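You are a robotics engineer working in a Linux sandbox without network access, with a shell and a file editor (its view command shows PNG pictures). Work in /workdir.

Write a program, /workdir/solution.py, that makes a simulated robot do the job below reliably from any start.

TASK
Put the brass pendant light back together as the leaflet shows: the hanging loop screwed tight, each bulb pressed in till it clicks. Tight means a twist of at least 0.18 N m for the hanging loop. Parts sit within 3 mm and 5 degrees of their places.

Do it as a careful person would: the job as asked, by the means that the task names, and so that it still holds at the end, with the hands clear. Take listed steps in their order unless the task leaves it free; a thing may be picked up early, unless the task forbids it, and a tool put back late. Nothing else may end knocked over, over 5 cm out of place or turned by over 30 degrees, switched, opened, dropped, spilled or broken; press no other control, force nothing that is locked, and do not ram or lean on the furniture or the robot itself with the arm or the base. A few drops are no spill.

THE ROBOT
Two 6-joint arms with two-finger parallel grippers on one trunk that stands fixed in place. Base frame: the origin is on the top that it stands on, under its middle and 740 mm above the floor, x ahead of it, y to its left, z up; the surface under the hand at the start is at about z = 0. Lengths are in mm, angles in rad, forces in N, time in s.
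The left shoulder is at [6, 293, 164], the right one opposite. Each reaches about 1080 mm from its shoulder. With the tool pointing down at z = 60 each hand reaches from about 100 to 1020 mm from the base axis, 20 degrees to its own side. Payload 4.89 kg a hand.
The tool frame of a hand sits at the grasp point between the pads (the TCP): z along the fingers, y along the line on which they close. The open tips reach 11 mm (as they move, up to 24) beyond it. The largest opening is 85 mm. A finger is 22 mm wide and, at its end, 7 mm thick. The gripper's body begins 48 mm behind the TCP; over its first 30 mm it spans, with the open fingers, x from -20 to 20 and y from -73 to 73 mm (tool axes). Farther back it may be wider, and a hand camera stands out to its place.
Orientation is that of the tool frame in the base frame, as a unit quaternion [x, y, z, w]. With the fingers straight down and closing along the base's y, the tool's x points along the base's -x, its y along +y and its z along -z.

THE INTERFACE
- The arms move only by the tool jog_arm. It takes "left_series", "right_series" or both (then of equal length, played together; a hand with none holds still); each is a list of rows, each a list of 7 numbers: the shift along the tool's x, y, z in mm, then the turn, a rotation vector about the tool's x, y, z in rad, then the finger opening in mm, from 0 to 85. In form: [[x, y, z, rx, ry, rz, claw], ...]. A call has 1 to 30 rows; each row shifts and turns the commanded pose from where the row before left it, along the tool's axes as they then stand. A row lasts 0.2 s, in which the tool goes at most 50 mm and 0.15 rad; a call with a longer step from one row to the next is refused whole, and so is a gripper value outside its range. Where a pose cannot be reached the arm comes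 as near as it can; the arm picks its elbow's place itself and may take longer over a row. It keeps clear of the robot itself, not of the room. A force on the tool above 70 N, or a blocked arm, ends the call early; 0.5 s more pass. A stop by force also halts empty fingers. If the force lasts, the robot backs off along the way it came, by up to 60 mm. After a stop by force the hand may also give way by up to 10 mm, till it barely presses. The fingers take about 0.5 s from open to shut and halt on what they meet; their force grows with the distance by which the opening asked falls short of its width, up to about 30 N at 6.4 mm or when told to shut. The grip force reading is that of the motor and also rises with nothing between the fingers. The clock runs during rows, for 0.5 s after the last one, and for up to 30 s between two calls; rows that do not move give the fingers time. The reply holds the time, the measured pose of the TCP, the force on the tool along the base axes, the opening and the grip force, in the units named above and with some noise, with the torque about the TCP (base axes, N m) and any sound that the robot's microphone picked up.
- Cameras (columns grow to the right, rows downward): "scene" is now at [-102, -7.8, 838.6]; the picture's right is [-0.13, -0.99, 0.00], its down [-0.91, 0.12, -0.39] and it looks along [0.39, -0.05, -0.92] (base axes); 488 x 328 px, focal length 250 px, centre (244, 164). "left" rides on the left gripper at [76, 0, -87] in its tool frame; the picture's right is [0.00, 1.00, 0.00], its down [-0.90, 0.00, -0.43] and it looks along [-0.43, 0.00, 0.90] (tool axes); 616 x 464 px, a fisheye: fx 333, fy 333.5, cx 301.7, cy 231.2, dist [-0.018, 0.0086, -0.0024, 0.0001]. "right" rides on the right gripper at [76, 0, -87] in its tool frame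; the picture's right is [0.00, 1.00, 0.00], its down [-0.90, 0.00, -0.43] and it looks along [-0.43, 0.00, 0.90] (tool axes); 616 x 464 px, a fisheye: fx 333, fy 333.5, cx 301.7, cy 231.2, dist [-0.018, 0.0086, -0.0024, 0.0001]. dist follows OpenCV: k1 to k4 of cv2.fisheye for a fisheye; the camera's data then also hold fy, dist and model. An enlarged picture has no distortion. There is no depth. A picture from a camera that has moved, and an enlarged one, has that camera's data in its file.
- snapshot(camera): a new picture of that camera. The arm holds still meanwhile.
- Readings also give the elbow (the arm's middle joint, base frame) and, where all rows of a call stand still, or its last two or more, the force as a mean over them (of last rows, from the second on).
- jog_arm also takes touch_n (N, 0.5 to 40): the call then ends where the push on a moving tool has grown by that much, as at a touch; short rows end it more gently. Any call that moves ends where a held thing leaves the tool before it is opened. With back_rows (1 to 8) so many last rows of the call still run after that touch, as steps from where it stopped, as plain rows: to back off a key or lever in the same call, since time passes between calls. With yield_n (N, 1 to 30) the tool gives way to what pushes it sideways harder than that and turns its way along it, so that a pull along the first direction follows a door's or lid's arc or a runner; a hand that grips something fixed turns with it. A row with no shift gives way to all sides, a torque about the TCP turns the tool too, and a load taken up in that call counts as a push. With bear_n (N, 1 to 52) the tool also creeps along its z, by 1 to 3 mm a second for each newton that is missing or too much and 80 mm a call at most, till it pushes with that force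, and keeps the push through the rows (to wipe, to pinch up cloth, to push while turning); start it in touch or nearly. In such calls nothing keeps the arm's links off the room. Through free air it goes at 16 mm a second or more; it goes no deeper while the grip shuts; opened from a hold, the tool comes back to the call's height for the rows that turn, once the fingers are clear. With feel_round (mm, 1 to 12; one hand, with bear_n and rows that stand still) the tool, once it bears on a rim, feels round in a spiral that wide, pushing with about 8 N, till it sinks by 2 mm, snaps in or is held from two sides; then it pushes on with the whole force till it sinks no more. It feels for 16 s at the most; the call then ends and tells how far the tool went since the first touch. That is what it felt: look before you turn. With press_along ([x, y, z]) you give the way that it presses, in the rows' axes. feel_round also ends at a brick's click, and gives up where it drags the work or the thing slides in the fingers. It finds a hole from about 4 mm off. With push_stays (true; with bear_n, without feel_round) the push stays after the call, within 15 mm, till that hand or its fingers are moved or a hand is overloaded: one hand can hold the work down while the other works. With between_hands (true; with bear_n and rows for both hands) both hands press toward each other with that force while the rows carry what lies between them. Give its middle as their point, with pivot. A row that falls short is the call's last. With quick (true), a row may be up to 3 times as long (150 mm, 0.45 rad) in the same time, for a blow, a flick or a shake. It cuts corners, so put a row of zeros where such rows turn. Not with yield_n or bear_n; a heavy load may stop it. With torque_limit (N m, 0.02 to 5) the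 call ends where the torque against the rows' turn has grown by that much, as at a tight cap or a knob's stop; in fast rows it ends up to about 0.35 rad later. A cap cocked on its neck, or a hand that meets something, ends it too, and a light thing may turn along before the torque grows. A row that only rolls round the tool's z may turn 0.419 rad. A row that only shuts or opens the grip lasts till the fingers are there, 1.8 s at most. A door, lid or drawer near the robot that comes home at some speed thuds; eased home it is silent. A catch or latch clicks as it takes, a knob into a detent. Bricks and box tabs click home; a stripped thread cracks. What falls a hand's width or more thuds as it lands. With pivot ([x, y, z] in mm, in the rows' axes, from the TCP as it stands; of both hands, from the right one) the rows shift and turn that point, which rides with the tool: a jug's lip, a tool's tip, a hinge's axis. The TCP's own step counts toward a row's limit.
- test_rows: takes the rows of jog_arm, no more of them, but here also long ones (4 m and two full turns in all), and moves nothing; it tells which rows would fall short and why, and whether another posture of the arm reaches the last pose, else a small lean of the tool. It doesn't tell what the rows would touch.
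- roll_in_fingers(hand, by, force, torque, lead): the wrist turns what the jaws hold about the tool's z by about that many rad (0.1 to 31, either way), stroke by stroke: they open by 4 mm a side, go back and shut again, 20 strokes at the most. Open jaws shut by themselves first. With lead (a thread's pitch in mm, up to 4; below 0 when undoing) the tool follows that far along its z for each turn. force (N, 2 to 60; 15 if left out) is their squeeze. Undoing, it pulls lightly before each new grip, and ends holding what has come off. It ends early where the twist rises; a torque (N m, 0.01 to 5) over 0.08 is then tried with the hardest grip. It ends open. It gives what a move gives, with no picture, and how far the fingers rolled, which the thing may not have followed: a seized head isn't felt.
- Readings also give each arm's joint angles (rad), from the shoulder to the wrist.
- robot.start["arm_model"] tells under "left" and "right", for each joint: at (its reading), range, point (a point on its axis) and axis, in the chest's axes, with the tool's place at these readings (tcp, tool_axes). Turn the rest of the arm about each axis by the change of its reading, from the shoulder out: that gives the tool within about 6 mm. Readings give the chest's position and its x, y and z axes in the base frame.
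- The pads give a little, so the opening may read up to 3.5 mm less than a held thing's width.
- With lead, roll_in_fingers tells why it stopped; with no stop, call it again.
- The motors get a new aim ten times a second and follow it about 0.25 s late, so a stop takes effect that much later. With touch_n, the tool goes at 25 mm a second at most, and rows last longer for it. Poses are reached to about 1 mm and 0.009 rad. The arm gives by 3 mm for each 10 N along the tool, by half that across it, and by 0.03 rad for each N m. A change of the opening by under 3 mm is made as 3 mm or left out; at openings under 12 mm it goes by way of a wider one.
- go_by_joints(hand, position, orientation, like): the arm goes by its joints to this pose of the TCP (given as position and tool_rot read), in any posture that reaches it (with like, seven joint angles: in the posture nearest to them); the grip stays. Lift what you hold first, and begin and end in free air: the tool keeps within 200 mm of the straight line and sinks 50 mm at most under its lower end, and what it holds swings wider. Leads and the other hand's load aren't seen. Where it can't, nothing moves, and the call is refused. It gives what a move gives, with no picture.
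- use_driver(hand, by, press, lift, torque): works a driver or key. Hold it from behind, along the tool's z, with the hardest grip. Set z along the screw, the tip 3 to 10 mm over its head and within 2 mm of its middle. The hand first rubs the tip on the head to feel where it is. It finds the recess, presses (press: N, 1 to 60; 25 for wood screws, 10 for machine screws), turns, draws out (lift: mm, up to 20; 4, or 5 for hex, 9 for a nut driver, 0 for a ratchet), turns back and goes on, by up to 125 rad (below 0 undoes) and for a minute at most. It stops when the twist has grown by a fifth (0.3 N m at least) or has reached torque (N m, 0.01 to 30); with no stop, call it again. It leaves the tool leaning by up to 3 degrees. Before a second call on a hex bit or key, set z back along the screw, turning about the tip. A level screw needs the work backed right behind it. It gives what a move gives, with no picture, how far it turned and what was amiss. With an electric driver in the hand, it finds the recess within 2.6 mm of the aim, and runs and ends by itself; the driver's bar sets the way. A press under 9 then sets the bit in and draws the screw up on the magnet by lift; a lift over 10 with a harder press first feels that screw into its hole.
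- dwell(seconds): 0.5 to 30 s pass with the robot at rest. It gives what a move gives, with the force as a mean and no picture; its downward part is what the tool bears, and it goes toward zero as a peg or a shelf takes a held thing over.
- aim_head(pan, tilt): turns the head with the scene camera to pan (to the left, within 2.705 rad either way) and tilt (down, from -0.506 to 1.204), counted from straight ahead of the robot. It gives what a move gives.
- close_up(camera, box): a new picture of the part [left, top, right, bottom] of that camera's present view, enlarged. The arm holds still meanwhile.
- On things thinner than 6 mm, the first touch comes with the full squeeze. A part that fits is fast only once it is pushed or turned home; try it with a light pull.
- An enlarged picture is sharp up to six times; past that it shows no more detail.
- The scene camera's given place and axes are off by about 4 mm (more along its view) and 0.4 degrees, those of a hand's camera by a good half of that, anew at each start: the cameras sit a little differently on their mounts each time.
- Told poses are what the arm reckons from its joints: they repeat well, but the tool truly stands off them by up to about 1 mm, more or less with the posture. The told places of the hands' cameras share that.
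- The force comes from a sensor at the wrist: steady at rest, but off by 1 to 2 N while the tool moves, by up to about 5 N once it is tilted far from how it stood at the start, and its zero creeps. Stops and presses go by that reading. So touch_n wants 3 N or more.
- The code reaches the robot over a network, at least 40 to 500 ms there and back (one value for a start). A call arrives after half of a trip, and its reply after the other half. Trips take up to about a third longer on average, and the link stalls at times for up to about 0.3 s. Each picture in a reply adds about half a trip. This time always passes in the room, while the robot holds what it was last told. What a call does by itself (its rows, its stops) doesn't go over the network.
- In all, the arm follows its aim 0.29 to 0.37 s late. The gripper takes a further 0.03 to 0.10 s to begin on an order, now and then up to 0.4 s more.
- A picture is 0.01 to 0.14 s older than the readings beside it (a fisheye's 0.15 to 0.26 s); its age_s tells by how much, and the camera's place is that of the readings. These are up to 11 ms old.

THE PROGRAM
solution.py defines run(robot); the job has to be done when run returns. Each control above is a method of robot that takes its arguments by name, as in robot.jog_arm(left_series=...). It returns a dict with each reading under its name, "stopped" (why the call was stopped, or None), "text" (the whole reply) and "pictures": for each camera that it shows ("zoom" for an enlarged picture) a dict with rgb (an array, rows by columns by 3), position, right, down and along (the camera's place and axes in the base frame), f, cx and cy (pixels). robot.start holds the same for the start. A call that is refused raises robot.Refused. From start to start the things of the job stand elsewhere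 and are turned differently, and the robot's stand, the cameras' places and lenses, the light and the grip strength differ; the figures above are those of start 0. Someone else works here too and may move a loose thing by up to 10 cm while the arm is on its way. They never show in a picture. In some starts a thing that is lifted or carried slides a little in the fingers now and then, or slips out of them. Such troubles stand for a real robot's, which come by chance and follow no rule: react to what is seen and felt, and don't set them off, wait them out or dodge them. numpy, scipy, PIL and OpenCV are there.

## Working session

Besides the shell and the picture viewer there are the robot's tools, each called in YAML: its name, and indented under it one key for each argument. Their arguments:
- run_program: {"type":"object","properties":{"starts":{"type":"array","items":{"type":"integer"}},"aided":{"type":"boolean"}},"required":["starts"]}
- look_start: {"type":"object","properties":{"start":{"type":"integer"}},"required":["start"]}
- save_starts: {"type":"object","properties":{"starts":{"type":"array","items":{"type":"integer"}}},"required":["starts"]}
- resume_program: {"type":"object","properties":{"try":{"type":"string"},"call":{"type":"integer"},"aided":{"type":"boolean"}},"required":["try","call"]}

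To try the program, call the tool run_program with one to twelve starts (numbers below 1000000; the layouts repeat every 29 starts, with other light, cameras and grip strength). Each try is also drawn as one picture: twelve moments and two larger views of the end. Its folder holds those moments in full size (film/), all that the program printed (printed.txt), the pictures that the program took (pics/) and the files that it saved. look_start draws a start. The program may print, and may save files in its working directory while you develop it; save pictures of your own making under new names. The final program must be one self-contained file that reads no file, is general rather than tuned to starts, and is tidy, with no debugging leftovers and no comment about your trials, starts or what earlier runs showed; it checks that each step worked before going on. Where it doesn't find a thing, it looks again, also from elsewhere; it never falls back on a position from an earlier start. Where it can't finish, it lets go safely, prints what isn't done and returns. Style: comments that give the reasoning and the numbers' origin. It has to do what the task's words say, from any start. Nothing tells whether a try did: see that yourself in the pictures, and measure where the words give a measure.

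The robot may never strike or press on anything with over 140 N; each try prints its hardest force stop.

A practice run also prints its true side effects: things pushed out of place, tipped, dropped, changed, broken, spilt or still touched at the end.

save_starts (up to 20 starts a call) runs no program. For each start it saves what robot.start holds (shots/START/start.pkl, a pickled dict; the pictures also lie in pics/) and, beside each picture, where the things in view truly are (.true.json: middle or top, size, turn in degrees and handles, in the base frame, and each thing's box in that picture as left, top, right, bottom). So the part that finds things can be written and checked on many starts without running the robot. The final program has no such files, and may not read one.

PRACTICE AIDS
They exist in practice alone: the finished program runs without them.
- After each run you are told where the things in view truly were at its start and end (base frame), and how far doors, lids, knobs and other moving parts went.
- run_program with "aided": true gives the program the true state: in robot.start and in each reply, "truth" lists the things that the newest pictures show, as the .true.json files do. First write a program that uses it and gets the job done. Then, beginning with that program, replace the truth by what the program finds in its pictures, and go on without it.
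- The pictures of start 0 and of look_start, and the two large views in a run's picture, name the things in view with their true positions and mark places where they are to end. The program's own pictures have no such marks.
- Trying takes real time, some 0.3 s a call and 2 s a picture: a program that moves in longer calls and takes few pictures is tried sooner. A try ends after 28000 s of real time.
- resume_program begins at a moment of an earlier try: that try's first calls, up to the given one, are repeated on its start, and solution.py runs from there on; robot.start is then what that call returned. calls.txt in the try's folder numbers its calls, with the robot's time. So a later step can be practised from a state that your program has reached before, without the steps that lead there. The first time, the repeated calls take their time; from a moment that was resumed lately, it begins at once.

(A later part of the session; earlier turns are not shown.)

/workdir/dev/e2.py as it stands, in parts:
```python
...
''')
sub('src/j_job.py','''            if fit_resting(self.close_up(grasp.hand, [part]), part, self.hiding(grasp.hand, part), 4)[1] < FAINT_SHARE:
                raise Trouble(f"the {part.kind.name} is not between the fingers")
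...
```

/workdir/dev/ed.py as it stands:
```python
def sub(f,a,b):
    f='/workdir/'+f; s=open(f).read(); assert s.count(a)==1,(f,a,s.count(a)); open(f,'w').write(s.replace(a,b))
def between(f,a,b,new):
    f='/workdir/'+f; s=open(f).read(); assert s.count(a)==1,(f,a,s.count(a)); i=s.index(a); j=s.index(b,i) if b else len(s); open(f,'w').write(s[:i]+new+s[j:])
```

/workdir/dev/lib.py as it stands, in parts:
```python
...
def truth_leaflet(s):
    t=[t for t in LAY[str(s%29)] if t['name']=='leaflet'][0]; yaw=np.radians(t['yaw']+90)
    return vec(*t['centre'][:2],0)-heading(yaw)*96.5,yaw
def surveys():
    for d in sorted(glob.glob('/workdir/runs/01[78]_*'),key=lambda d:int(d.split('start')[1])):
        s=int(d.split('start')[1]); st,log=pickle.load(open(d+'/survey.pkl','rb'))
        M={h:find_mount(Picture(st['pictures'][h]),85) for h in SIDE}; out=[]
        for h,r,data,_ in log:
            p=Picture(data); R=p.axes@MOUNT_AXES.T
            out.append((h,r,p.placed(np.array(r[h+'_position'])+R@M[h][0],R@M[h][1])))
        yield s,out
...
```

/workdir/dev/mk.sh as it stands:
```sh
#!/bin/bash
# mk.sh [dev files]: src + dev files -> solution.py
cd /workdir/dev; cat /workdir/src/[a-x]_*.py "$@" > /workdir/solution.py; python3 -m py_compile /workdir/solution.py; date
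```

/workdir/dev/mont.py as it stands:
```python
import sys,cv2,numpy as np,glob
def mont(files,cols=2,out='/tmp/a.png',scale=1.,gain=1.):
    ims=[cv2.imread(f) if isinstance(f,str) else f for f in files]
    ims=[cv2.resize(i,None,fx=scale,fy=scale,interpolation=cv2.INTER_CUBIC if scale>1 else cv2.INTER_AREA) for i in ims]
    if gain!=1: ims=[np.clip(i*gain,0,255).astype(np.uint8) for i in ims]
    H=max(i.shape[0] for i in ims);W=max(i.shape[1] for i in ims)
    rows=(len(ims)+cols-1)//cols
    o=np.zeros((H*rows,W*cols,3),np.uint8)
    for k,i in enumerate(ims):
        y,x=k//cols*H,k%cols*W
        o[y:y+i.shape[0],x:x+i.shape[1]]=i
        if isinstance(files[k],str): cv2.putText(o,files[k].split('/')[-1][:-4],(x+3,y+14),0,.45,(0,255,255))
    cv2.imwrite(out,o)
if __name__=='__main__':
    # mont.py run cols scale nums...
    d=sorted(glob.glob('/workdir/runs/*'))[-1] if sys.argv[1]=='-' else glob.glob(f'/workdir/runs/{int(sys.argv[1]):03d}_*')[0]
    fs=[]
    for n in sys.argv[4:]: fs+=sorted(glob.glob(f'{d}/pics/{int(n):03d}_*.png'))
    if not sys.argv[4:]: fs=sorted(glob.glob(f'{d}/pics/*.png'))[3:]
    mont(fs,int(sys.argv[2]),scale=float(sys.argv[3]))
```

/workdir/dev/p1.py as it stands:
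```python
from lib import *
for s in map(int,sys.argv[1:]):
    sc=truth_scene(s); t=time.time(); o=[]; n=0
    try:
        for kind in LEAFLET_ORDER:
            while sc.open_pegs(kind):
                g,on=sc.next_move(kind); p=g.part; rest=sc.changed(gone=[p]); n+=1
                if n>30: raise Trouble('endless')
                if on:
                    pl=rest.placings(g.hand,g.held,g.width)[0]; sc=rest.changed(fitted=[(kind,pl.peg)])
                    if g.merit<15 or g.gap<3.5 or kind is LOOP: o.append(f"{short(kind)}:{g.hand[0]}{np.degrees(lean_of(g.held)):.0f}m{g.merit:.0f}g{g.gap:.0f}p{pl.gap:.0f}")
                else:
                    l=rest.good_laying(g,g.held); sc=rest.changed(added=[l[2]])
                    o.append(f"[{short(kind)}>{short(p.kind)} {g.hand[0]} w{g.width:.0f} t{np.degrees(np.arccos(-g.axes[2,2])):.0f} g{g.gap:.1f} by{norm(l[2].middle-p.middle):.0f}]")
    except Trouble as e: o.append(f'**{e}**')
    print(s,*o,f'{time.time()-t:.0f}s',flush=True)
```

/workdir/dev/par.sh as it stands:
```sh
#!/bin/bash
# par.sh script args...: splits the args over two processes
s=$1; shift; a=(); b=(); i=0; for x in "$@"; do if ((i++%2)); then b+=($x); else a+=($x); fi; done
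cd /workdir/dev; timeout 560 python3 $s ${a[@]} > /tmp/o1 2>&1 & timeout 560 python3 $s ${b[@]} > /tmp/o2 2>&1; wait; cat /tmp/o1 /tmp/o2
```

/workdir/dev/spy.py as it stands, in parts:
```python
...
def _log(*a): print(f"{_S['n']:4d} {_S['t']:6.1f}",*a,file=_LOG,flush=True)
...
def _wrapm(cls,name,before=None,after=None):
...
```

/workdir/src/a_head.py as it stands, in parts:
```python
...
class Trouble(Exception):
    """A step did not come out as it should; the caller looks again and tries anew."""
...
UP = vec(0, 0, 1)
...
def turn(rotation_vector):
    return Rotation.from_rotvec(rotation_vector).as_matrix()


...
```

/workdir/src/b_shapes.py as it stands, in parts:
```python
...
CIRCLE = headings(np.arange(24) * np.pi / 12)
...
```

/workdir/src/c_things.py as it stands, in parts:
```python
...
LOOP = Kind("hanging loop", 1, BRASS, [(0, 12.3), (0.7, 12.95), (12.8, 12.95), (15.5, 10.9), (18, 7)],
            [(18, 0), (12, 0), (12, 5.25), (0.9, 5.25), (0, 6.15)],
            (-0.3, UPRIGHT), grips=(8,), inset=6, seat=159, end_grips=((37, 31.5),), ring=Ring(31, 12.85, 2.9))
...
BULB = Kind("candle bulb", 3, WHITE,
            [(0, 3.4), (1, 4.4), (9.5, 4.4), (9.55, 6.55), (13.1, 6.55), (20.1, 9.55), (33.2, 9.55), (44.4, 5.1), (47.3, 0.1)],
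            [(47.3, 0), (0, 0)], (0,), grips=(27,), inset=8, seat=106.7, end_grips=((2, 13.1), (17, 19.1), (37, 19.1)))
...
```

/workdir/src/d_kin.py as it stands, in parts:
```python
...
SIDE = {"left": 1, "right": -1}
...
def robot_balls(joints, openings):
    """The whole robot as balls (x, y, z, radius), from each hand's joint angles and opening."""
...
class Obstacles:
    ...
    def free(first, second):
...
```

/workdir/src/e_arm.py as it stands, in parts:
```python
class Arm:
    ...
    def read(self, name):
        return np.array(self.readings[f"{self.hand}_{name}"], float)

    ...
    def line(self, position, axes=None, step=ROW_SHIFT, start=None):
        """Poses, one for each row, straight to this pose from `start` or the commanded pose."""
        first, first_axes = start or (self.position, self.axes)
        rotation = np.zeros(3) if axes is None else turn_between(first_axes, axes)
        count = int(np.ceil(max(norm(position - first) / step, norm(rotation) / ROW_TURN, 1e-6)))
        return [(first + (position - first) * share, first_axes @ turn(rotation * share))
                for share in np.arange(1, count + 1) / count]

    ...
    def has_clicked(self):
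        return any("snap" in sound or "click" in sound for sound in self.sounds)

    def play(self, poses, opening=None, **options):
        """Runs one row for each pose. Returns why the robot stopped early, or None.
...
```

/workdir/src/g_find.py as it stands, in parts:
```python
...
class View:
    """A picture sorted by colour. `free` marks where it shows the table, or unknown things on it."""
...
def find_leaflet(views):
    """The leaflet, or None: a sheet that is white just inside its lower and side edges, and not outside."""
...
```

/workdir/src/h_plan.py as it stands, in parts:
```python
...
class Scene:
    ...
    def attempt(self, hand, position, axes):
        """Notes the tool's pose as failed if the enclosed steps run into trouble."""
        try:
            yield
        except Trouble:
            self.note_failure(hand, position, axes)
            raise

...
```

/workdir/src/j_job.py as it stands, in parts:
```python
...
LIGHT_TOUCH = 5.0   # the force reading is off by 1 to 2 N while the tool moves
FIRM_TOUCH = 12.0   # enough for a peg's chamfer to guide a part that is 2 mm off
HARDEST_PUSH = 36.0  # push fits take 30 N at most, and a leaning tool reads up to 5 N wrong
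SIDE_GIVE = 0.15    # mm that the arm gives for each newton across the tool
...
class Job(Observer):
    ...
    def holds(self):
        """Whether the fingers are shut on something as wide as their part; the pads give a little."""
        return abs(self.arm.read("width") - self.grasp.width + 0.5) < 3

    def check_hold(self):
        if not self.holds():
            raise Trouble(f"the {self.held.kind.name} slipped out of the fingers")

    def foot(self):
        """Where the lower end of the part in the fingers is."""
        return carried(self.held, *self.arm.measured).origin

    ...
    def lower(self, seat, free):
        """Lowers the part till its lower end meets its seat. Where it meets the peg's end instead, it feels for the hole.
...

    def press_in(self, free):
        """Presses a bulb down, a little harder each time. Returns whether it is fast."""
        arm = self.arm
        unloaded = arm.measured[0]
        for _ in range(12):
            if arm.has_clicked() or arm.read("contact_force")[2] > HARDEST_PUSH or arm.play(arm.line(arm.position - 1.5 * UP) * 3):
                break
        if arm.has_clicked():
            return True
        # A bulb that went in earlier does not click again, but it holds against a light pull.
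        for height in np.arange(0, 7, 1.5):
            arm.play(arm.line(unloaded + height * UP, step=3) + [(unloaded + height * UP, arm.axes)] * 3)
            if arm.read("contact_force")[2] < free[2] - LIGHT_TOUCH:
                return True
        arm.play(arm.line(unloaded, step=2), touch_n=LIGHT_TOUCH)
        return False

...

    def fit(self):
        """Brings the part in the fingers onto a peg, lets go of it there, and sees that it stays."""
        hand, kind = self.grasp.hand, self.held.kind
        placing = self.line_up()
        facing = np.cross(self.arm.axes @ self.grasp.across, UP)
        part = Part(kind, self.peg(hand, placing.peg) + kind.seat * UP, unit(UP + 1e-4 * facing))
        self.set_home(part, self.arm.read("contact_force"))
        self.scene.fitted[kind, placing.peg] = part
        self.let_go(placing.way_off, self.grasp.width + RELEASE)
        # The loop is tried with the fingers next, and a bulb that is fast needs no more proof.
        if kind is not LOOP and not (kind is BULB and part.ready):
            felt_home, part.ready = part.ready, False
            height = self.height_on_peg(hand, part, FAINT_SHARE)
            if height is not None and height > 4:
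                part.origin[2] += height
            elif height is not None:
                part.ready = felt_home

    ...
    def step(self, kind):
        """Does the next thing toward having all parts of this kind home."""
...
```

```bash
cd /workdir/dev; cat > e3.py <<'EOF'
from ed import *
between('src/j_job.py','    def press_in(self, free):','    def fit(self):','''    def holds_fast(self, free):
        """Tries the part with a light pull, up to 5 N more at each step. One that is not fast ends 6 mm higher."""
        arm, start = self.arm, self.arm.position
        for height in (1.5, 3, 4.5, 6):
            arm.play([(start + height * UP, arm.axes)] * 4)
            if arm.read("contact_force")[2] < free[2] - LIGHT_PULL:
                return True
        return False

    def catch_thread(self, free):
        """Sets the loop on the rod till its thread holds it. That takes from 2 mm off, so the tries lie 3 mm apart."""
        arm, first = self.arm, self.arm.position
        for aside in 3 * CIRCLE[::4]:
            if self.holds_fast(free):
                return
            self.check_hold()
            arm.play(arm.line(first + aside + 6 * UP) * 3)
            arm.play(arm.line(first + aside - 6 * UP, step=2), touch_n=FIRM_TOUCH)
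        if not self.holds_fast(free):
            raise Trouble("the hanging loop does not catch on the rod's thread")

    def press_in(self, free):
        """Presses a bulb down, a little harder each time. Returns whether it is fast."""
        arm, start = self.arm, self.arm.position
        for _ in range(12):
            if arm.has_clicked() or arm.read("contact_force")[2] > HARDEST_PUSH or arm.play(arm.line(arm.position - 1.5 * UP) * 3):
                break
        if arm.has_clicked():
            return True
        # A bulb that went in earlier does not click again.
        arm.play(arm.line(start, step=3))
        if self.holds_fast(free):
            return True
        arm.play(arm.line(start, step=2), touch_n=LIGHT_TOUCH)
        return False

    def set_home(self, part, free):
        """Brings the part in the fingers straight down to the place of `part`, which is marked ready if it is home there."""
        arm, kind = self.arm, part.kind
        above, arm.sounds = arm.position, []
        try:
            with self.scene.attempt(self.grasp.hand, arm.position + part.origin - self.foot(), arm.axes):
                self.lower(part.origin, free)
                if kind is LOOP:
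                    self.catch_thread(free)
            part.ready = self.press_in(free) if kind is BULB else kind is not LOOP
        except Trouble:
            # A part that has slipped out here, or is stuck, stays where it is and gets looked at.
            if self.holds() and not arm.play(arm.line(above, step=4), touch_n=2 * FIRM_TOUCH):
                raise

''')
sub('src/j_job.py','''HARDEST_PUSH =''','''LIGHT_PULL = 3.5    # a reading at rest is good to about 1 N
HARDEST_PUSH =''')
open('/workdir/dev/spy.py','a').write('''
_wrapm(Job,'holds_fast',None,lambda s,r,t,free:_log('  holds_fast',r,s.arm.read('contact_force')-free))
''')
EOF
python3 e3.py; ./par.sh p1.py $(seq 0 28) | sort -n
```

```text
  o.append(f"[{short(kind)}>{short(p.kind)} {g.hand[0]} w{g.width:.0f} t{np.degrees(np.arccos(-g.axes[2,2])):.0f} g{g.gap:.1f} by{norm(l[2].middle-p.middle):.0f}]")
/workdir/dev/p1.py:14: RuntimeWarning: invalid value encountered in arccos
0 loop:r-107m16g7p5 dish:r-30m14g3p17 [bulb>bulb r w19 t30 g6.9 by107] 45s
1 [column>loop r w26 t30 g2.7 by263] loop:r107m15g7p6 bulb:r45m11g2p9 28s
2 loop:r-107m15g7p6 24s
3 [column>shade l w58 t0 g4.8 by125] loop:r62m20g7p7 19s
4 [column>bulb l w19 t30 g6.5 by192] [column>bulb r w19 t17 g6.5 by294] loop:r77m19g7p7 29s
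5 loop:r107m15g6p6 dish:l-30m15g7p3 27s
6 loop:r-92m19g7p7 [bulb>bulb r w19 t46 g6.7 by403] 27s
7 [column>bulb l w13 t0 g5.0 by148] loop:r-92m16g6p7 [bulb>bulb l w19 t15 g6.9 by57] bulb:l-75m12g6p4 26s
8 loop:r-77m19g7p7 bulb:r-90m14g7p9 19s
9 loop:r77m18g7p7 22s
10 [column>loop r w47 t15 g5.0 by279] loop:l77m20g7p7 54s
11 [column>bulb r w19 t34 g2.3 by301] loop:r-107m18g7p6 19s
12 [column>shade l w58 t0 g6.8 by174] loop:r-92m15g6p7 bulb:r-105m13g3p8 24s
13 [column>sleeve l w24 t30 g3.5 by307] [column>bulb l w19 t23 g4.4 by366] loop:r-107m14g6p4 36s
14 [column>bulb l w19 t30 g6.6 by162] [column>loop l w26 t33 g5.6 by209] loop:l-92m19g7p7 35s
15 [column>shade l w58 t0 g4.7 by125] [column>dish r w6 t0 g2.5 by333] [column>bulb r w19 t30 g6.9 by411] loop:r-107m18g7p6 [bulb>bulb r w47 t45 g6.9 by180] 33s
16 [column>shade l w58 t0 g4.7 by149] [column>bulb r w47 t15 g2.9 by296] loop:r107m17g7p6 26s
17 loop:r107m18g7p6 17s
18 [column>shade r w58 t0 g4.6 by220] loop:r62m19g7p7 19s
19 [column>sleeve l w24 t0 g5.0 by223] [column>bulb r w19 t23 g6.3 by237] loop:r-77m20g7p7 26s
20 [column>bulb l w19 t23 g2.6 by182] loop:r107m16g7p6 40s
21 [column>bulb r w19 t34 g3.2 by352] loop:r62m19g7p7 28s
22 [column>bulb l w13 t9 g5.0 by197] loop:r107m7g4p6 36s
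23 loop:r62m20g7p7 22s
24 loop:r62m20g7p7 43s
25 loop:r62m20g7p7 bulb:r-45m10g4p9 bulb:r45m13g2p9 16s
26 [column>bulb r w13 t9 g6.3 by297] loop:r77m19g7p7 34s
27 [column>bulb l w19 tnan g6.9 by119] loop:r-92m18g6p7 22s
28 loop:r-92m19g7p7 41s
```

```bash
cd /workdir/dev; cat > l1.py <<'EOF'
from lib import *
want=set(map(int,sys.argv[1:]))
for s,out in surveys():
    if s not in want: continue
    views=[]
    for h,r,p in out:
        j={k:np.delete(np.array(r[k+'_joint angles']),2) for k in SIDE}
        views.append(View(p,robot_balls(j,{k:85 for k in SIDE})))
    L=find_leaflet(views); e,y=truth_leaflet(s)
    print(s, None if L is None else ((L.edge-e)@turn(y*UP), round(np.degrees(np.arctan2(L.axes[1,0],L.axes[0,0])-y),1)),flush=True)
EOF
./par.sh l1.py $(ls -d ../runs/01[78]_* | sed 's/.*start//') | sort -n; ./mk.sh spy.py
```

```text
0 (array([-1.33, -0.87,  0.  ]), np.float64(-0.2))
1 (array([-2.33,  0.17,  0.  ]), np.float64(0.4))
2 (array([-3.33, -1.83,  0.  ]), np.float64(0.0))
3 (array([-2.03, -0.78,  0.  ]), np.float64(-0.0))
4 (array([-1.42, -0.96,  0.  ]), np.float64(-0.2))
5 (array([-1.33,  0.83,  0.  ]), np.float64(0.4))
6 (array([-1.67, -0.17,  0.  ]), np.float64(0.0))
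7 (array([-3.35,  0.09,  0.  ]), np.float64(-0.1))
8 (array([-5.  , -0.83,  0.  ]), np.float64(0.7))
9 (array([ 0.34, -1.22,  0.  ]), np.float64(0.6))
10 (array([-1.67,  0.83,  0.  ]), np.float64(0.4))
12 (array([-1.33,  0.5 ,  0.  ]), np.float64(0.0))
13 (array([-2.  , -2.17,  0.  ]), np.float64(0.7))
14 (array([0.3 , 0.86, 0.  ]), np.float64(0.6))
15 (array([-1.82, -0.35,  0.  ]), np.float64(-0.4))
30 (array([-2.33, -1.5 ,  0.  ]), np.float64(0.4))
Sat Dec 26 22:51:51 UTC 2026
```

run_program:
  starts: [39,44,45,52,59,33,34,36,41,43,49,54]
  aided: true

```text
start 39: the program ran to its end; ended at 342 s after 158 calls; force stops 1, the hardest at 70 N; side effects: none; picture: runs/027_start39/film.png
truly, at the start (base frame, mm): amber glass dish middle [307.0, 74.0, 7.0], turned -10.0 degrees; candle sleeve middle [308.0, 175.0, 22.0], turned 33.0 degrees; frosted glass shade middle [351.0, -108.0, 50.0], turned 24.0 degrees; amber glass dish middle [395.0, 406.0, 7.0], turned 74.0 degrees; candle sleeve middle [392.0, 2.0, 22.0], turned -161.0 degrees; frosted glass shade middle [552.0, -383.0, 50.0], turned 174.0 degrees; amber glass dish middle [333.0, 307.0, 7.0], turned -162.0 degrees; candle sleeve middle [194.0, 208.0, 22.0], turned -20.0 degrees; frosted glass shade middle [587.0, -187.0, 50.0], turned -24.0 degrees; blue glass column middle [118.0, 4.0, 35.0], turned -117.0 degrees; brass collar middle [137.0, 182.0, 10.0], turned -51.0 degrees; candle bulb middle [478.0, -59.0, 10.0], turned -98.0 degrees; candle bulb middle [224.0, 124.0, 10.0], turned -83.0 degrees; candle bulb middle [497.0, -237.0, 10.0], turned -152.0 degrees; hanging loop middle [233.0, -27.0, 9.0], turned 1.0 degrees; leaflet middle [599.0, 270.0, 133.0],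 turned -90.0 degrees
truly, at the end (base frame, mm): amber glass dish middle [307.0, 74.0, 7.0], turned -10.0 degrees; candle sleeve middle [308.0, 175.0, 22.0], turned 33.0 degrees; frosted glass shade middle [351.0, -108.0, 50.0], turned 24.0 degrees; amber glass dish middle [395.0, 406.0, 7.0], turned 74.0 degrees; candle sleeve middle [392.0, 2.0, 22.0], turned -161.0 degrees; frosted glass shade middle [552.0, -383.0, 50.0], turned 174.0 degrees; amber glass dish middle [333.0, 307.0, 7.0], turned -162.0 degrees; candle sleeve middle [194.0, 208.0, 22.0], turned -20.0 degrees; frosted glass shade middle [587.0, -187.0, 50.0], turned -24.0 degrees; blue glass column middle [300.0, -30.0, 97.0], turned 123.0 degrees; brass collar middle [301.0, -30.0, 142.0], turned -110.0 degrees; candle bulb middle [478.0, -59.0, 10.0], turned -98.0 degrees; candle bulb middle [224.0, 124.0, 10.0], turned -83.0 degrees; candle bulb middle [497.0, -237.0, 10.0], turned -152.0 degrees; hanging loop middle [234.0, -54.0, 9.0], turned 3.0 degrees; leaflet middle [599.0, 270.0, 133.0], turned -90.0 degrees
Trying again: the fingers did not get hold of the hanging loop.
Trying again: the fingers did not get hold of the hanging loop.
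Trying again: no way was found to take the hanging loop.
Trying again: no way was found to take the hanging loop.
Trying again: no way was found to take the hanging loop.
Trying again: no way was found to take the hanging loop.
Trying again: no way was found to take the hanging loop.
Trying again: no way was found to take the hanging loop.
Trying again: no way was found to take the hanging loop.
Trying again: no way was found to take the hanging loop.
Trying again: no way was found to take the hanging loop.
Trying again: no way was found to take the hanging loop.
Trying again: no way was found to take the hanging loop.
Trying again: no way was found to take the hanging loop.
Trying again: no way was found to take the hanging loop.
Trying again: no way was found to take the hanging loop.
Trying again: no way was found to take the hanging loop.
Trying again: no way was found to take the hanging loop.
Trying again: no way was found to take the hanging loop.
Trying again: no way was found to take the hanging loop.
Trying again: no way was found to take the hanging loop.
Trying again: no way was found to take the hanging loop.
Trying again: no way was found to take the hanging loop.
Trying again: no way was found to take the hanging loop.
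Trying again: no way was found to take the hanging loop.
Trying again: no way was found to take the hanging loop.
Stopped: the hanging loop could not be fitted.
Not done: hanging loop (1), amber glass dish (3), candle sleeve (3), candle bulb (3), frosted glass shade (3).

start 44: the program ran to its end; ended at 3645 s after 1694 calls; force stops 0; side effects: none; picture: runs/027_start44/film.png
truly, at the start (base frame, mm): amber glass dish middle [238.0, 150.0, 7.0], turned 105.0 degrees; candle sleeve middle [438.0, 262.0, 22.0], turned 153.0 degrees; frosted glass shade middle [416.0, -77.0, 50.0], turned 91.0 degrees; amber glass dish middle [292.0, -110.0, 7.0], turned 177.0 degrees; candle sleeve middle [55.0, 266.0, 22.0], turned 85.0 degrees; frosted glass shade middle [373.0, -209.0, 50.0], turned -159.0 degrees; amber glass dish middle [137.0, 143.0, 7.0], turned -146.0 degrees; candle sleeve middle [289.0, 343.0, 22.0], turned 50.0 degrees; frosted glass shade middle [458.0, -384.0, 50.0], turned 43.0 degrees; blue glass column middle [524.0, -166.0, 35.0], turned -41.0 degrees; brass collar middle [358.0, 100.0, 10.0], turned -75.0 degrees; candle bulb middle [173.0, -392.0, 10.0], turned 97.0 degrees; candle bulb middle [527.0, -235.0, 10.0], turned -1.0 degrees; candle bulb middle [219.0, -67.0, 10.0], turned -170.0 degrees; hanging loop middle [359.0, -336.0, 9.0], turned -122.0 degrees; leaflet middle [580.0, 249.0, 133.0], turned -87.0 degrees
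truly, at the end (base frame, mm): amber glass dish middle [247.0, 61.0, 73.0], turned 90.0 degrees; candle sleeve middle [247.0, 61.0, 93.0], turned 108.0 degrees; frosted glass shade middle [247.0, 62.0, 121.0], turned 120.0 degrees; amber glass dish middle [405.0, -30.0, 73.0], turned 176.0 degrees; candle sleeve middle [405.0, -30.0, 93.0], turned 160.0 degrees; frosted glass shade middle [248.0, -120.0, 121.0], turned -144.0 degrees; amber glass dish middle [248.0, -121.0, 73.0], turned -161.0 degrees; candle sleeve middle [247.0, -120.0, 93.0], turned -56.0 degrees; frosted glass shade middle [405.0, -29.0, 121.0], turned 88.0 degrees; blue glass column middle [300.0, -30.0, 97.0], turned -12.0 degrees; brass collar middle [300.0, -30.0, 142.0], turned -90.0 degrees; candle bulb middle [247.0, -121.0, 131.0], turned 47.0 degrees; candle bulb middle [405.0, -30.0, 131.0], turned -4.0 degrees; candle bulb middle [248.0, 61.0, 131.0], turned -128.0 degrees; hanging loop middle [300.0, -30.0, 176.0], turned 48.0 degrees; leaflet middle [580.0, 249.0, 133.0], turned -87.0 degrees
Trying again: the hanging loop does not catch on the rod's thread.
Trying again: the hanging loop does not catch on the rod's thread.
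Trying again: the hanging loop does not catch on the rod's thread.
Trying again: the hanging loop does not catch on the rod's thread.
Trying again: the hanging loop does not catch on the rod's thread.
Trying again: the hanging loop does not catch on the rod's thread.
Trying again: the hanging loop does not catch on the rod's thread.
Trying again: the hanging loop does not catch on the rod's thread.
Trying again: the hanging loop does not catch on the rod's thread.
Trying again: the hanging loop does not catch on the rod's thread.
Trying again: the hanging loop does not catch on the rod's thread.
Trying again: the hanging loop has been moved.
Trying again: the hanging loop does not catch on the rod's thread.
Trying again: the hanging loop does not catch on the rod's thread.
Trying again: the hanging loop does not catch on the rod's thread.
Trying again: the hanging loop does not catch on the rod's thread.
Trying again: the hanging loop does not catch on the rod's thread.
Trying again: the hanging loop does not catch on the rod's thread.
Trying again: the candle bulb has to be taken in another way.
The pendant light is together again.

start 45: the program ran to its end; ended at 1211 s after 520 calls; force stops 0; side effects: none; picture: runs/027_start45/film.png
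truly, at the start (base frame, mm): amber glass dish middle [238.0, 620.0, 7.0], turned -28.0 degrees; candle sleeve middle [454.0, 63.0, 22.0], turned 84.0 degrees; frosted glass shade middle [280.0, -294.0, 50.0], turned -137.0 degrees; amber glass dish middle [308.0, 383.0, 7.0], turned -99.0 degrees; candle sleeve middle [381.0, 346.0, 22.0], turned -132.0 degrees; frosted glass shade middle [291.0, 19.0, 50.0], turned -20.0 degrees; amber glass dish middle [132.0, 112.0, 7.0], turned -27.0 degrees; candle sleeve middle [193.0, 298.0, 22.0], turned 70.0 degrees; frosted glass shade middle [152.0, -48.0, 50.0], turned 0.0 degrees; blue glass column middle [524.0, 54.0, 35.0], turned -178.0 degrees; brass collar middle [380.0, 509.0, 10.0], turned 126.0 degrees; candle bulb middle [297.0, 255.0, 10.0], turned -167.0 degrees; candle bulb middle [520.0, -102.0, 10.0], turned -69.0 degrees; candle bulb middle [223.0, 31.0, 10.0], turned -95.0 degrees; hanging loop middle [94.0, -130.0, 9.0], turned 71.0 degrees; leaflet middle [596.0, 447.0, 133.0], turned -90.0 degrees
truly, at the end (base frame, mm): amber glass dish middle [248.0, 29.0, 73.0], turned -148.0 degrees; candle sleeve middle [247.0, 29.0, 93.0], turned 113.0 degrees; frosted glass shade middle [248.0, 29.0, 121.0], turned -91.0 degrees; amber glass dish middle [405.0, 120.0, 73.0], turned -143.0 degrees; candle sleeve middle [248.0, 211.0, 93.0], turned -163.0 degrees; frosted glass shade middle [405.0, 119.0, 121.0], turned -30.0 degrees; amber glass dish middle [248.0, 211.0, 73.0], turned 3.0 degrees; candle sleeve middle [405.0, 120.0, 93.0], turned 115.0 degrees; frosted glass shade middle [249.0, 211.0, 121.0], turned 60.0 degrees; blue glass column middle [300.0, 120.0, 97.0], turned -178.0 degrees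; brass collar middle [300.0, 120.0, 142.0], turned 37.0 degrees; candle bulb middle [248.0, 29.0, 131.0], turned 137.0 degrees; candle bulb middle [248.0, 211.0, 131.0], turned -116.0 degrees; candle bulb middle [405.0, 120.0, 131.0], turned -150.0 degrees; hanging loop middle [300.0, 120.0, 176.0], turned -47.0 degrees; leaflet middle [596.0, 447.0, 133.0], turned -90.0 degrees
Trying again: the hanging loop does not catch on the rod's thread.
The pendant light is together again.

start 52: the program ran to its end; ended at 2449 s after 1189 calls; force stops 0; side effects: none; picture: runs/027_start52/film.png
truly, at the start (base frame, mm): amber glass dish middle [203.0, 12.0, 7.0], turned -32.0 degrees; candle sleeve middle [459.0, 47.0, 22.0], turned 81.0 degrees; frosted glass shade middle [346.0, -246.0, 50.0], turned 151.0 degrees; amber glass dish middle [113.0, 278.0, 7.0], turned -106.0 degrees; candle sleeve middle [139.0, 125.0, 22.0], turned -145.0 degrees; frosted glass shade middle [366.0, -86.0, 50.0], turned 75.0 degrees; amber glass dish middle [312.0, 428.0, 7.0], turned -31.0 degrees; candle sleeve middle [242.0, 454.0, 22.0], turned -164.0 degrees; frosted glass shade middle [553.0, -138.0, 50.0], turned -128.0 degrees; blue glass column middle [280.0, 201.0, 35.0], turned 130.0 degrees; brass collar middle [288.0, 105.0, 10.0], turned -167.0 degrees; candle bulb middle [482.0, -337.0, 10.0], turned 44.0 degrees; candle bulb middle [93.0, -263.0, 10.0], turned -32.0 degrees; candle bulb middle [371.0, -338.0, 10.0], turned 37.0 degrees; hanging loop middle [11.0, -133.0, 9.0], turned 79.0 degrees; leaflet middle [560.0, 304.0, 133.0], turned -88.0 degrees
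truly, at the end (base frame, mm): amber glass dish middle [405.0, 20.0, 73.0], turned -32.0 degrees; candle sleeve middle [405.0, 20.0, 93.0], turned 36.0 degrees; frosted glass shade middle [406.0, 20.0, 121.0], turned 180.0 degrees; amber glass dish middle [248.0, 111.0, 73.0], turned 30.0 degrees; candle sleeve middle [248.0, -71.0, 93.0], turned -160.0 degrees; frosted glass shade middle [249.0, -71.0, 121.0], turned 90.0 degrees; amber glass dish middle [248.0, -71.0, 73.0], turned -125.0 degrees; candle sleeve middle [248.0, 111.0, 93.0], turned -180.0 degrees; frosted glass shade middle [248.0, 111.0, 121.0], turned -83.0 degrees; blue glass column middle [301.0, 20.0, 97.0], turned 103.0 degrees; brass collar middle [300.0, 20.0, 142.0], turned 88.0 degrees; candle bulb middle [248.0, 111.0, 131.0], turned 57.0 degrees; candle bulb middle [247.0, -71.0, 131.0], turned -8.0 degrees; candle bulb middle [405.0, 20.0, 131.0], turned 7.0 degrees; hanging loop middle [300.0, 20.0, 176.0], turned 92.0 degrees; leaflet middle [566.0, 303.0, 133.0], turned -89.0 degrees
Trying again: the hanging loop does not catch on the rod's thread.
Trying again: the hanging loop does not catch on the rod's thread.
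Trying again: the hanging loop does not catch on the rod's thread.
Trying again: the hanging loop does not catch on the rod's thread.
Trying again: the hanging loop does not catch on the rod's thread.
Trying again: the hanging loop does not catch on the rod's thread.
Trying again: the hanging loop does not catch on the rod's thread.
Trying again: the hanging loop does not catch on the rod's thread.
Trying again: the hanging loop does not catch on the rod's thread.
Trying again: the hanging loop does not catch on the rod's thread.
Trying again: the hanging loop does not catch on the rod's thread.
Trying again: the hanging loop does not catch on the rod's thread.
Trying again: the candle bulb has to be taken in another way.
The pendant light is together again.

start 59: the program ran to its end; ended at 1267 s after 567 calls; force stops 0; side effects: none; picture: runs/027_start59/film.png
truly, at the start (base frame, mm): amber glass dish middle [244.0, -140.0, 7.0], turned -117.0 degrees; candle sleeve middle [363.0, 50.0, 22.0], turned 178.0 degrees; frosted glass shade middle [499.0, -309.0, 50.0], turned -29.0 degrees; amber glass dish middle [253.0, 397.0, 7.0], turned 176.0 degrees; candle sleeve middle [363.0, -16.0, 22.0], turned 19.0 degrees; frosted glass shade middle [405.0, -195.0, 50.0], turned 22.0 degrees; amber glass dish middle [328.0, 224.0, 7.0], turned -9.0 degrees; candle sleeve middle [86.0, 81.0, 22.0], turned 144.0 degrees; frosted glass shade middle [218.0, -441.0, 50.0], turned 107.0 degrees; blue glass column middle [282.0, 132.0, 35.0], turned -157.0 degrees; brass collar middle [180.0, 55.0, 10.0], turned 32.0 degrees; candle bulb middle [199.0, 118.0, 10.0], turned -132.0 degrees; candle bulb middle [500.0, -229.0, 10.0], turned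 172.0 degrees; hanging loop middle [283.0, 9.0, 9.0], turned -61.0 degrees; leaflet middle [492.0, 292.0, 133.0], turned -90.0 degrees
truly, at the end (base frame, mm): amber glass dish middle [148.0, -121.0, 73.0], turned -102.0 degrees; candle sleeve middle [305.0, -30.0, 93.0], turned 162.0 degrees; frosted glass shade middle [499.0, -309.0, 50.0], turned -29.0 degrees; amber glass dish middle [148.0, 61.0, 73.0], turned 162.0 degrees; candle sleeve middle [148.0, -121.0, 93.0], turned 64.0 degrees; frosted glass shade middle [405.0, -195.0, 50.0], turned 22.0 degrees; amber glass dish middle [305.0, -29.0, 73.0], turned -39.0 degrees; candle sleeve middle [147.0, 61.0, 93.0], turned 72.0 degrees; frosted glass shade middle [218.0, -441.0, 50.0], turned 107.0 degrees; blue glass column middle [201.0, -30.0, 97.0], turned 157.0 degrees; brass collar middle [200.0, -30.0, 142.0], turned 32.0 degrees; candle bulb middle [148.0, -121.0, 131.0], turned 125.0 degrees; candle bulb middle [148.0, 61.0, 131.0], turned -112.0 degrees; candle bulb middle [-25.0, -337.0, 10.0], turned 34.0 degrees; hanging loop middle [200.0, -30.0, 176.0], turned 107.0 degrees; leaflet middle [492.0, 292.0, 133.0], turned -90.0 degrees
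Trying again: the blue glass column is not between the fingers.
Trying again: the blue glass column has been moved.
Trying again: the hanging loop does not catch on the rod's thread.
Trying again: the hanging loop does not catch on the rod's thread.
Trying again: the hanging loop does not catch on the rod's thread.
Trying again: the candle bulb was not seen clearly.
Trying again: the candle bulb was not seen clearly.
Trying again: the candle bulb was not seen clearly.
Trying again: the candle bulb was not seen clearly.
Trying again: the candle bulb was not seen clearly.
Trying again: the candle bulb was not seen clearly.
Trying again: the candle bulb was not seen clearly.
Trying again: the candle bulb was not seen clearly.
Trying again: the candle bulb was not seen clearly.
Trying again: the candle bulb was not seen clearly.
Trying again: the candle bulb was not seen clearly.
Trying again: the candle bulb was not seen clearly.
Trying again: the candle bulb was not seen clearly.
Trying again: the candle bulb was not seen clearly.
Trying again: the candle bulb was not seen clearly.
Trying again: the candle bulb was not seen clearly.
Trying again: the candle bulb was not seen clearly.
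Trying again: the candle bulb was not seen clearly.
Trying again: the candle bulb was not seen clearly.
Trying again: the candle bulb was not seen clearly.
Trying again: the candle bulb was not seen clearly.
Trying again: the candle bulb was not seen clearly.
Stopped: the candle bulb could not be fitted.
Not done: candle bulb (1), frosted glass shade (3).

start 33: the program ran to its end; ended at 1604 s after 857 calls; force stops 0; side effects: none; picture: runs/027_start33/film.png
truly, at the start (base frame, mm): amber glass dish middle [373.0, 4.0, 7.0], turned 173.0 degrees; candle sleeve middle [425.0, -256.0, 22.0], turned -70.0 degrees; frosted glass shade middle [429.0, -415.0, 50.0], turned -73.0 degrees; amber glass dish middle [94.0, -78.0, 7.0], turned 118.0 degrees; candle sleeve middle [367.0, 114.0, 22.0], turned -58.0 degrees; frosted glass shade middle [175.0, -557.0, 50.0], turned 14.0 degrees; amber glass dish middle [169.0, 284.0, 7.0], turned 87.0 degrees; candle sleeve middle [263.0, 197.0, 22.0], turned 116.0 degrees; frosted glass shade middle [297.0, -292.0, 50.0], turned -91.0 degrees; blue glass column middle [386.0, -99.0, 35.0], turned 123.0 degrees; brass collar middle [168.0, 141.0, 10.0], turned -136.0 degrees; candle bulb middle [209.0, -85.0, 10.0], turned -73.0 degrees; candle bulb middle [164.0, -264.0, 10.0], turned -180.0 degrees; candle bulb middle [454.0, -563.0, 10.0], turned 71.0 degrees; hanging loop middle [127.0, -160.0, 9.0], turned 80.0 degrees; leaflet middle [578.0, 174.0, 133.0], turned -93.0 degrees
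truly, at the end (base frame, mm): amber glass dish middle [373.0, 4.0, 7.0], turned 173.0 degrees; candle sleeve middle [425.0, -256.0, 22.0], turned -70.0 degrees; frosted glass shade middle [429.0, -415.0, 50.0], turned -73.0 degrees; amber glass dish middle [94.0, -78.0, 7.0], turned 118.0 degrees; candle sleeve middle [367.0, 114.0, 22.0], turned -58.0 degrees; frosted glass shade middle [175.0, -557.0, 50.0], turned 14.0 degrees; amber glass dish middle [169.0, 284.0, 7.0], turned 87.0 degrees; candle sleeve middle [263.0, 197.0, 22.0], turned 116.0 degrees; frosted glass shade middle [297.0, -292.0, 50.0], turned -91.0 degrees; blue glass column middle [509.0, -54.0, 21.0], turned 103.0 degrees; brass collar middle [168.0, 141.0, 10.0], turned -136.0 degrees; candle bulb middle [260.0, 99.0, 9.0], turned -120.0 degrees; candle bulb middle [339.0, -500.0, 9.0], turned -120.0 degrees; candle bulb middle [454.0, -563.0, 10.0], turned 71.0 degrees; hanging loop middle [127.0, -160.0, 9.0], turned 80.0 degrees
Trying again: the right hand was stopped in row 4 (right hand): the held thing left the tool; the commanded pose is now the measured one.
Trying again: the blue glass column was not seen clearly.
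Trying again: the blue glass column was not seen clearly.
Trying again: the blue glass column was not seen clearly.
Trying again: the blue glass column was not seen clearly.
Trying again: the blue glass column was not seen clearly.
Trying again: the blue glass column was not seen clearly.
Trying again: the blue glass column was not seen clearly.
Trying again: the blue glass column was not seen clearly.
Trying again: the blue glass column was not seen clearly.
Trying again: the blue glass column was not seen clearly.
Trying again: the blue glass column was not seen clearly.
Trying again: the blue glass column was not seen clearly.
Trying again: the blue glass column was not seen clearly.
Trying again: the blue glass column was not seen clearly.
Trying again: the blue glass column was not seen clearly.
Trying again: the blue glass column was not seen clearly.
Trying again: the blue glass column was not seen clearly.
Trying again: the blue glass column was not seen clearly.
Trying again: the blue glass column was not seen clearly.
Trying again: the blue glass column was not seen clearly.
Trying again: the blue glass column was not seen clearly.
Stopped: the blue glass column could not be fitted.
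Not done: blue glass column (1), brass collar (1), hanging loop (1), amber glass dish (3), candle sleeve (3), candle bulb (3), frosted glass shade (3).

start 34: the program ran to its end; ended at 1357 s after 630 calls; force stops 0; side effects: none; picture: runs/027_start34/film.png
truly, at the start (base frame, mm): amber glass dish middle [79.0, 117.0, 7.0], turned 115.0 degrees; candle sleeve middle [406.0, -72.0, 22.0], turned -41.0 degrees; frosted glass shade middle [449.0, -150.0, 50.0], turned 65.0 degrees; amber glass dish middle [331.0, 206.0, 7.0], turned 112.0 degrees; candle sleeve middle [250.0, 326.0, 22.0], turned 72.0 degrees; frosted glass shade middle [260.0, -169.0, 50.0], turned -104.0 degrees; amber glass dish middle [138.0, 275.0, 7.0], turned 80.0 degrees; candle sleeve middle [228.0, 235.0, 22.0], turned -153.0 degrees; frosted glass shade middle [267.0, -333.0, 50.0], turned 60.0 degrees; blue glass column middle [295.0, 38.0, 35.0], turned -63.0 degrees; brass collar middle [464.0, -50.0, 10.0], turned -152.0 degrees; candle bulb middle [341.0, -168.0, 10.0], turned -139.0 degrees; candle bulb middle [39.0, -253.0, 10.0], turned 167.0 degrees; candle bulb middle [594.0, -298.0, 10.0], turned 141.0 degrees; hanging loop middle [155.0, -82.0, 9.0], turned 71.0 degrees; leaflet middle [487.0, 275.0, 133.0], turned -90.0 degrees
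truly, at the end (base frame, mm): amber glass dish middle [355.0, -80.0, 73.0], turned 131.0 degrees; candle sleeve middle [355.0, -80.0, 93.0], turned -41.0 degrees; frosted glass shade middle [198.0, -170.0, 121.0], turned 79.0 degrees; amber glass dish middle [198.0, 11.0, 73.0], turned 67.0 degrees; candle sleeve middle [198.0, -171.0, 93.0], turned 87.0 degrees; frosted glass shade middle [355.0, -80.0, 121.0], turned -44.0 degrees; amber glass dish middle [198.0, -171.0, 73.0], turned 155.0 degrees; candle sleeve middle [198.0, 11.0, 93.0], turned 177.0 degrees; frosted glass shade middle [199.0, 10.0, 121.0], turned 75.0 degrees; blue glass column middle [250.0, -79.0, 97.0], turned -78.0 degrees; brass collar middle [251.0, -80.0, 142.0], turned -167.0 degrees; candle bulb middle [198.0, 11.0, 131.0], turned 61.0 degrees; candle bulb middle [198.0, -171.0, 131.0], turned 5.0 degrees; candle bulb middle [355.0, -80.0, 131.0], turned -132.0 degrees; hanging loop middle [250.0, -80.0, 176.0], turned -119.0 degrees; leaflet middle [487.0, 275.0, 133.0], turned -90.0 degrees
Trying again: the hanging loop does not catch on the rod's thread.
Trying again: the hanging loop does not catch on the rod's thread.
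Trying again: the hanging loop does not catch on the rod's thread.
The pendant light is together again.

start 36: the program ran to its end; ended at 3241 s after 1653 calls; force stops 0; side effects: none; picture: runs/027_start36/film.png
truly, at the start (base frame, mm): amber glass dish middle [520.0, -32.0, 7.0], turned 82.0 degrees; candle sleeve middle [460.0, 63.0, 22.0], turned 73.0 degrees; frosted glass shade middle [334.0, -56.0, 50.0], turned -125.0 degrees; amber glass dish middle [135.0, 192.0, 7.0], turned -138.0 degrees; candle sleeve middle [576.0, 82.0, 22.0], turned -84.0 degrees; frosted glass shade middle [453.0, -431.0, 50.0], turned 142.0 degrees; amber glass dish middle [382.0, 243.0, 7.0], turned 118.0 degrees; candle sleeve middle [369.0, 423.0, 22.0], turned -75.0 degrees; frosted glass shade middle [518.0, -183.0, 50.0], turned 163.0 degrees; blue glass column middle [294.0, 188.0, 35.0], turned 19.0 degrees; brass collar middle [386.0, 145.0, 10.0], turned 111.0 degrees; candle bulb middle [233.0, 73.0, 10.0], turned -162.0 degrees; candle bulb middle [482.0, -267.0, 10.0], turned -21.0 degrees; candle bulb middle [355.0, -244.0, 10.0], turned 90.0 degrees; hanging loop middle [206.0, -39.0, 9.0], turned 30.0 degrees; leaflet middle [575.0, 336.0, 133.0], turned -91.0 degrees
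truly, at the end (base frame, mm): amber glass dish middle [520.0, -32.0, 7.0], turned 82.0 degrees; candle sleeve middle [460.0, 63.0, 22.0], turned 73.0 degrees; frosted glass shade middle [334.0, -56.0, 50.0], turned -125.0 degrees; amber glass dish middle [135.0, 192.0, 7.0], turned -138.0 degrees; candle sleeve middle [576.0, 82.0, 22.0], turned -84.0 degrees; frosted glass shade middle [453.0, -431.0, 50.0], turned 142.0 degrees; amber glass dish middle [382.0, 243.0, 7.0], turned 118.0 degrees; candle sleeve middle [369.0, 423.0, 22.0], turned -75.0 degrees; frosted glass shade middle [518.0, -183.0, 50.0], turned 163.0 degrees; blue glass column middle [301.0, 20.0, 97.0], turned -11.0 degrees; brass collar middle [300.0, 20.0, 142.0], turned 80.0 degrees; candle bulb middle [306.0, 335.0, 9.0], turned -30.0 degrees; candle bulb middle [482.0, -267.0, 10.0], turned -21.0 degrees; candle bulb middle [355.0, -244.0, 10.0], turned 90.0 degrees; hanging loop middle [300.0, 20.0, 183.0], turned -69.0 degrees; leaflet middle [590.0, 336.0, 133.0], turned -92.0 degrees
Trying again: no way was found to bring the hanging loop over its place.
Trying again: the hanging loop does not catch on the rod's thread.
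Trying again: the hanging loop does not catch on the rod's thread.
Trying again: the hanging loop does not catch on the rod's thread.
Trying again: the hanging loop does not catch on the rod's thread.
Trying again: the hanging loop does not catch on the rod's thread.
Trying again: the hanging loop does not catch on the rod's thread.
Trying again: the hanging loop does not catch on the rod's thread.
Trying again: the hanging loop does not catch on the rod's thread.
Trying again: the hanging loop does not catch on the rod's thread.
Trying again: the hanging loop does not catch on the rod's thread.
Trying again: the hanging loop does not catch on the rod's thread.
Trying again: the hanging loop does not catch on the rod's thread.
Trying again: the hanging loop does not catch on the rod's thread.
Trying again: the hanging loop does not catch on the rod's thread.
Trying again: the hanging loop does not catch on the rod's thread.
Trying again: the hanging loop does not catch on the rod's thread.
Trying again: the hanging loop does not catch on the rod's thread.
Trying again: the hanging loop does not catch on the rod's thread.
Trying again: the hanging loop does not catch on the rod's thread.
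Trying again: the hanging loop does not catch on the rod's thread.
Trying again: the hanging loop does not catch on the rod's thread.
Trying again: the hanging loop does not catch on the rod's thread.
Stopped: the hanging loop could not be fitted.
Not done: hanging loop (1), amber glass dish (3), candle sleeve (3), candle bulb (3), frosted glass shade (3).

start 41: the program ran to its end; ended at 1062 s after 495 calls; force stops 0; side effects: none; picture: runs/027_start41/film.png
truly, at the start (base frame, mm): amber glass dish middle [508.0, 41.0, 7.0], turned 69.0 degrees; candle sleeve middle [207.0, 535.0, 22.0], turned -52.0 degrees; frosted glass shade middle [359.0, -260.0, 50.0], turned -24.0 degrees; amber glass dish middle [379.0, 207.0, 7.0], turned -164.0 degrees; candle sleeve middle [363.0, 331.0, 22.0], turned -130.0 degrees; frosted glass shade middle [307.0, -17.0, 50.0], turned 138.0 degrees; amber glass dish middle [33.0, 188.0, 7.0], turned -134.0 degrees; candle sleeve middle [176.0, 160.0, 22.0], turned -150.0 degrees; frosted glass shade middle [341.0, -116.0, 50.0], turned -25.0 degrees; blue glass column middle [243.0, 418.0, 35.0], turned 9.0 degrees; brass collar middle [317.0, 470.0, 10.0], turned 60.0 degrees; candle bulb middle [173.0, -260.0, 10.0], turned 114.0 degrees; candle bulb middle [159.0, -131.0, 10.0], turned -48.0 degrees; candle bulb middle [194.0, 80.0, 10.0], turned 150.0 degrees; hanging loop middle [440.0, -210.0, 9.0], turned 3.0 degrees; leaflet middle [559.0, 425.0, 133.0], turned -90.0 degrees
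truly, at the end (base frame, mm): amber glass dish middle [248.0, -20.0, 73.0], turned 68.0 degrees; candle sleeve middle [247.0, -21.0, 93.0], turned -112.0 degrees; frosted glass shade middle [248.0, -21.0, 121.0], turned 21.0 degrees; amber glass dish middle [248.0, 161.0, 73.0], turned -179.0 degrees; candle sleeve middle [248.0, 161.0, 93.0], turned -175.0 degrees; frosted glass shade middle [405.0, 71.0, 121.0], turned 152.0 degrees; amber glass dish middle [406.0, 70.0, 73.0], turned -104.0 degrees; candle sleeve middle [405.0, 70.0, 93.0], turned -165.0 degrees; frosted glass shade middle [248.0, 161.0, 121.0], turned 5.0 degrees; blue glass column middle [300.0, 70.0, 97.0], turned 9.0 degrees; brass collar middle [300.0, 70.0, 142.0], turned -23.0 degrees; candle bulb middle [247.0, -21.0, 131.0], turned 16.0 degrees; candle bulb middle [248.0, 161.0, 131.0], turned -118.0 degrees; candle bulb middle [405.0, 70.0, 131.0], turned -66.0 degrees; hanging loop middle [300.0, 70.0, 176.0], turned 40.0 degrees; leaflet middle [559.0, 425.0, 133.0], turned -90.0 degrees
Trying again: the hanging loop does not catch on the rod's thread.
Trying again: the candle bulb is not between the fingers.
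Trying again: the candle bulb has been moved.
The pendant light is together again.

start 43: the program ran to its end; ended at 369 s after 165 calls; force stops 0; side effects: none; picture: runs/027_start43/film.png
truly, at the start (base frame, mm): amber glass dish middle [289.0, 210.0, 7.0], turned -3.0 degrees; candle sleeve middle [431.0, 210.0, 22.0], turned 40.0 degrees; frosted glass shade middle [413.0, -5.0, 50.0], turned -61.0 degrees; amber glass dish middle [159.0, 136.0, 7.0], turned -133.0 degrees; candle sleeve middle [486.0, 83.0, 22.0], turned 151.0 degrees; frosted glass shade middle [202.0, -340.0, 50.0], turned -164.0 degrees; amber glass dish middle [245.0, 333.0, 7.0], turned 108.0 degrees; candle sleeve middle [356.0, 525.0, 22.0], turned -69.0 degrees; frosted glass shade middle [576.0, -9.0, 50.0], turned 80.0 degrees; blue glass column middle [329.0, -6.0, 35.0], turned -97.0 degrees; brass collar middle [271.0, 431.0, 10.0], turned -13.0 degrees; candle bulb middle [155.0, 43.0, 10.0], turned 177.0 degrees; candle bulb middle [225.0, -66.0, 10.0], turned -60.0 degrees; candle bulb middle [408.0, -83.0, 10.0], turned -41.0 degrees; hanging loop middle [402.0, 92.0, 9.0], turned -80.0 degrees; leaflet middle [568.0, 409.0, 133.0], turned -88.0 degrees
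truly, at the end (base frame, mm): amber glass dish middle [289.0, 210.0, 7.0], turned -3.0 degrees; candle sleeve middle [431.0, 210.0, 22.0], turned 40.0 degrees; frosted glass shade middle [500.0, -140.0, 50.0], turned -62.0 degrees; amber glass dish middle [159.0, 136.0, 7.0], turned -133.0 degrees; candle sleeve middle [486.0, 83.0, 22.0], turned 151.0 degrees; frosted glass shade middle [202.0, -340.0, 50.0], turned -164.0 degrees; amber glass dish middle [245.0, 333.0, 7.0], turned 108.0 degrees; candle sleeve middle [356.0, 525.0, 22.0], turned -69.0 degrees; frosted glass shade middle [576.0, -9.0, 50.0], turned 80.0 degrees; blue glass column middle [300.0, 70.0, 97.0], turned -97.0 degrees; brass collar middle [300.0, 70.0, 142.0], turned -29.0 degrees; candle bulb middle [155.0, 43.0, 10.0], turned 177.0 degrees; candle bulb middle [339.0, -181.0, 9.0], turned -150.0 degrees; candle bulb middle [408.0, -83.0, 10.0], turned -41.0 degrees; hanging loop middle [394.0, 74.0, 9.0], turned -72.0 degrees; leaflet middle [568.0, 409.0, 133.0], turned -88.0 degrees
Trying again: the fingers did not get hold of the hanging loop.
Trying again: no way was found to take the hanging loop.
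Trying again: no way was found to take the hanging loop.
Trying again: no way was found to take the hanging loop.
Trying again: no way was found to take the hanging loop.
Trying again: no way was found to take the hanging loop.
Trying again: no way was found to take the hanging loop.
Trying again: no way was found to take the hanging loop.
Trying again: no way was found to take the hanging loop.
Trying again: no way was found to take the hanging loop.
Trying again: no way was found to take the hanging loop.
Trying again: no way was found to take the hanging loop.
Trying again: no way was found to take the hanging loop.
Trying again: no way was found to take the hanging loop.
Trying again: no way was found to take the hanging loop.
Trying again: no way was found to take the hanging loop.
Trying again: no way was found to take the hanging loop.
Trying again: no way was found to take the hanging loop.
Trying again: no way was found to take the hanging loop.
Trying again: no way was found to take the hanging loop.
Trying again: no way was found to take the hanging loop.
Trying again: no way was found to take the hanging loop.
Trying again: no way was found to take the hanging loop.
Trying again: no way was found to take the hanging loop.
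Stopped: the hanging loop could not be fitted.
Not done: hanging loop (1), amber glass dish (3), candle sleeve (3), candle bulb (3), frosted glass shade (3).

start 49: the program ran to its end; ended at 3261 s after 1641 calls; force stops 0; side effects: none; picture: runs/027_start49/film.png
truly, at the start (base frame, mm): amber glass dish middle [153.0, 190.0, 7.0], turned -4.0 degrees; candle sleeve middle [392.0, -29.0, 22.0], turned -2.0 degrees; frosted glass shade middle [385.0, -107.0, 50.0], turned -33.0 degrees; amber glass dish middle [242.0, 73.0, 7.0], turned -158.0 degrees; candle sleeve middle [313.0, 59.0, 22.0], turned 141.0 degrees; frosted glass shade middle [275.0, -284.0, 50.0], turned 142.0 degrees; amber glass dish middle [283.0, 331.0, 7.0], turned -34.0 degrees; candle sleeve middle [238.0, 199.0, 22.0], turned -60.0 degrees; frosted glass shade middle [498.0, -344.0, 50.0], turned -10.0 degrees; blue glass column middle [75.0, 246.0, 35.0], turned -130.0 degrees; brass collar middle [400.0, 66.0, 10.0], turned -23.0 degrees; candle bulb middle [245.0, -98.0, 10.0], turned 168.0 degrees; candle bulb middle [357.0, -418.0, 10.0], turned -23.0 degrees; candle bulb middle [157.0, -73.0, 10.0], turned -20.0 degrees; hanging loop middle [467.0, -168.0, 9.0], turned -115.0 degrees; leaflet middle [549.0, 270.0, 133.0], turned -90.0 degrees
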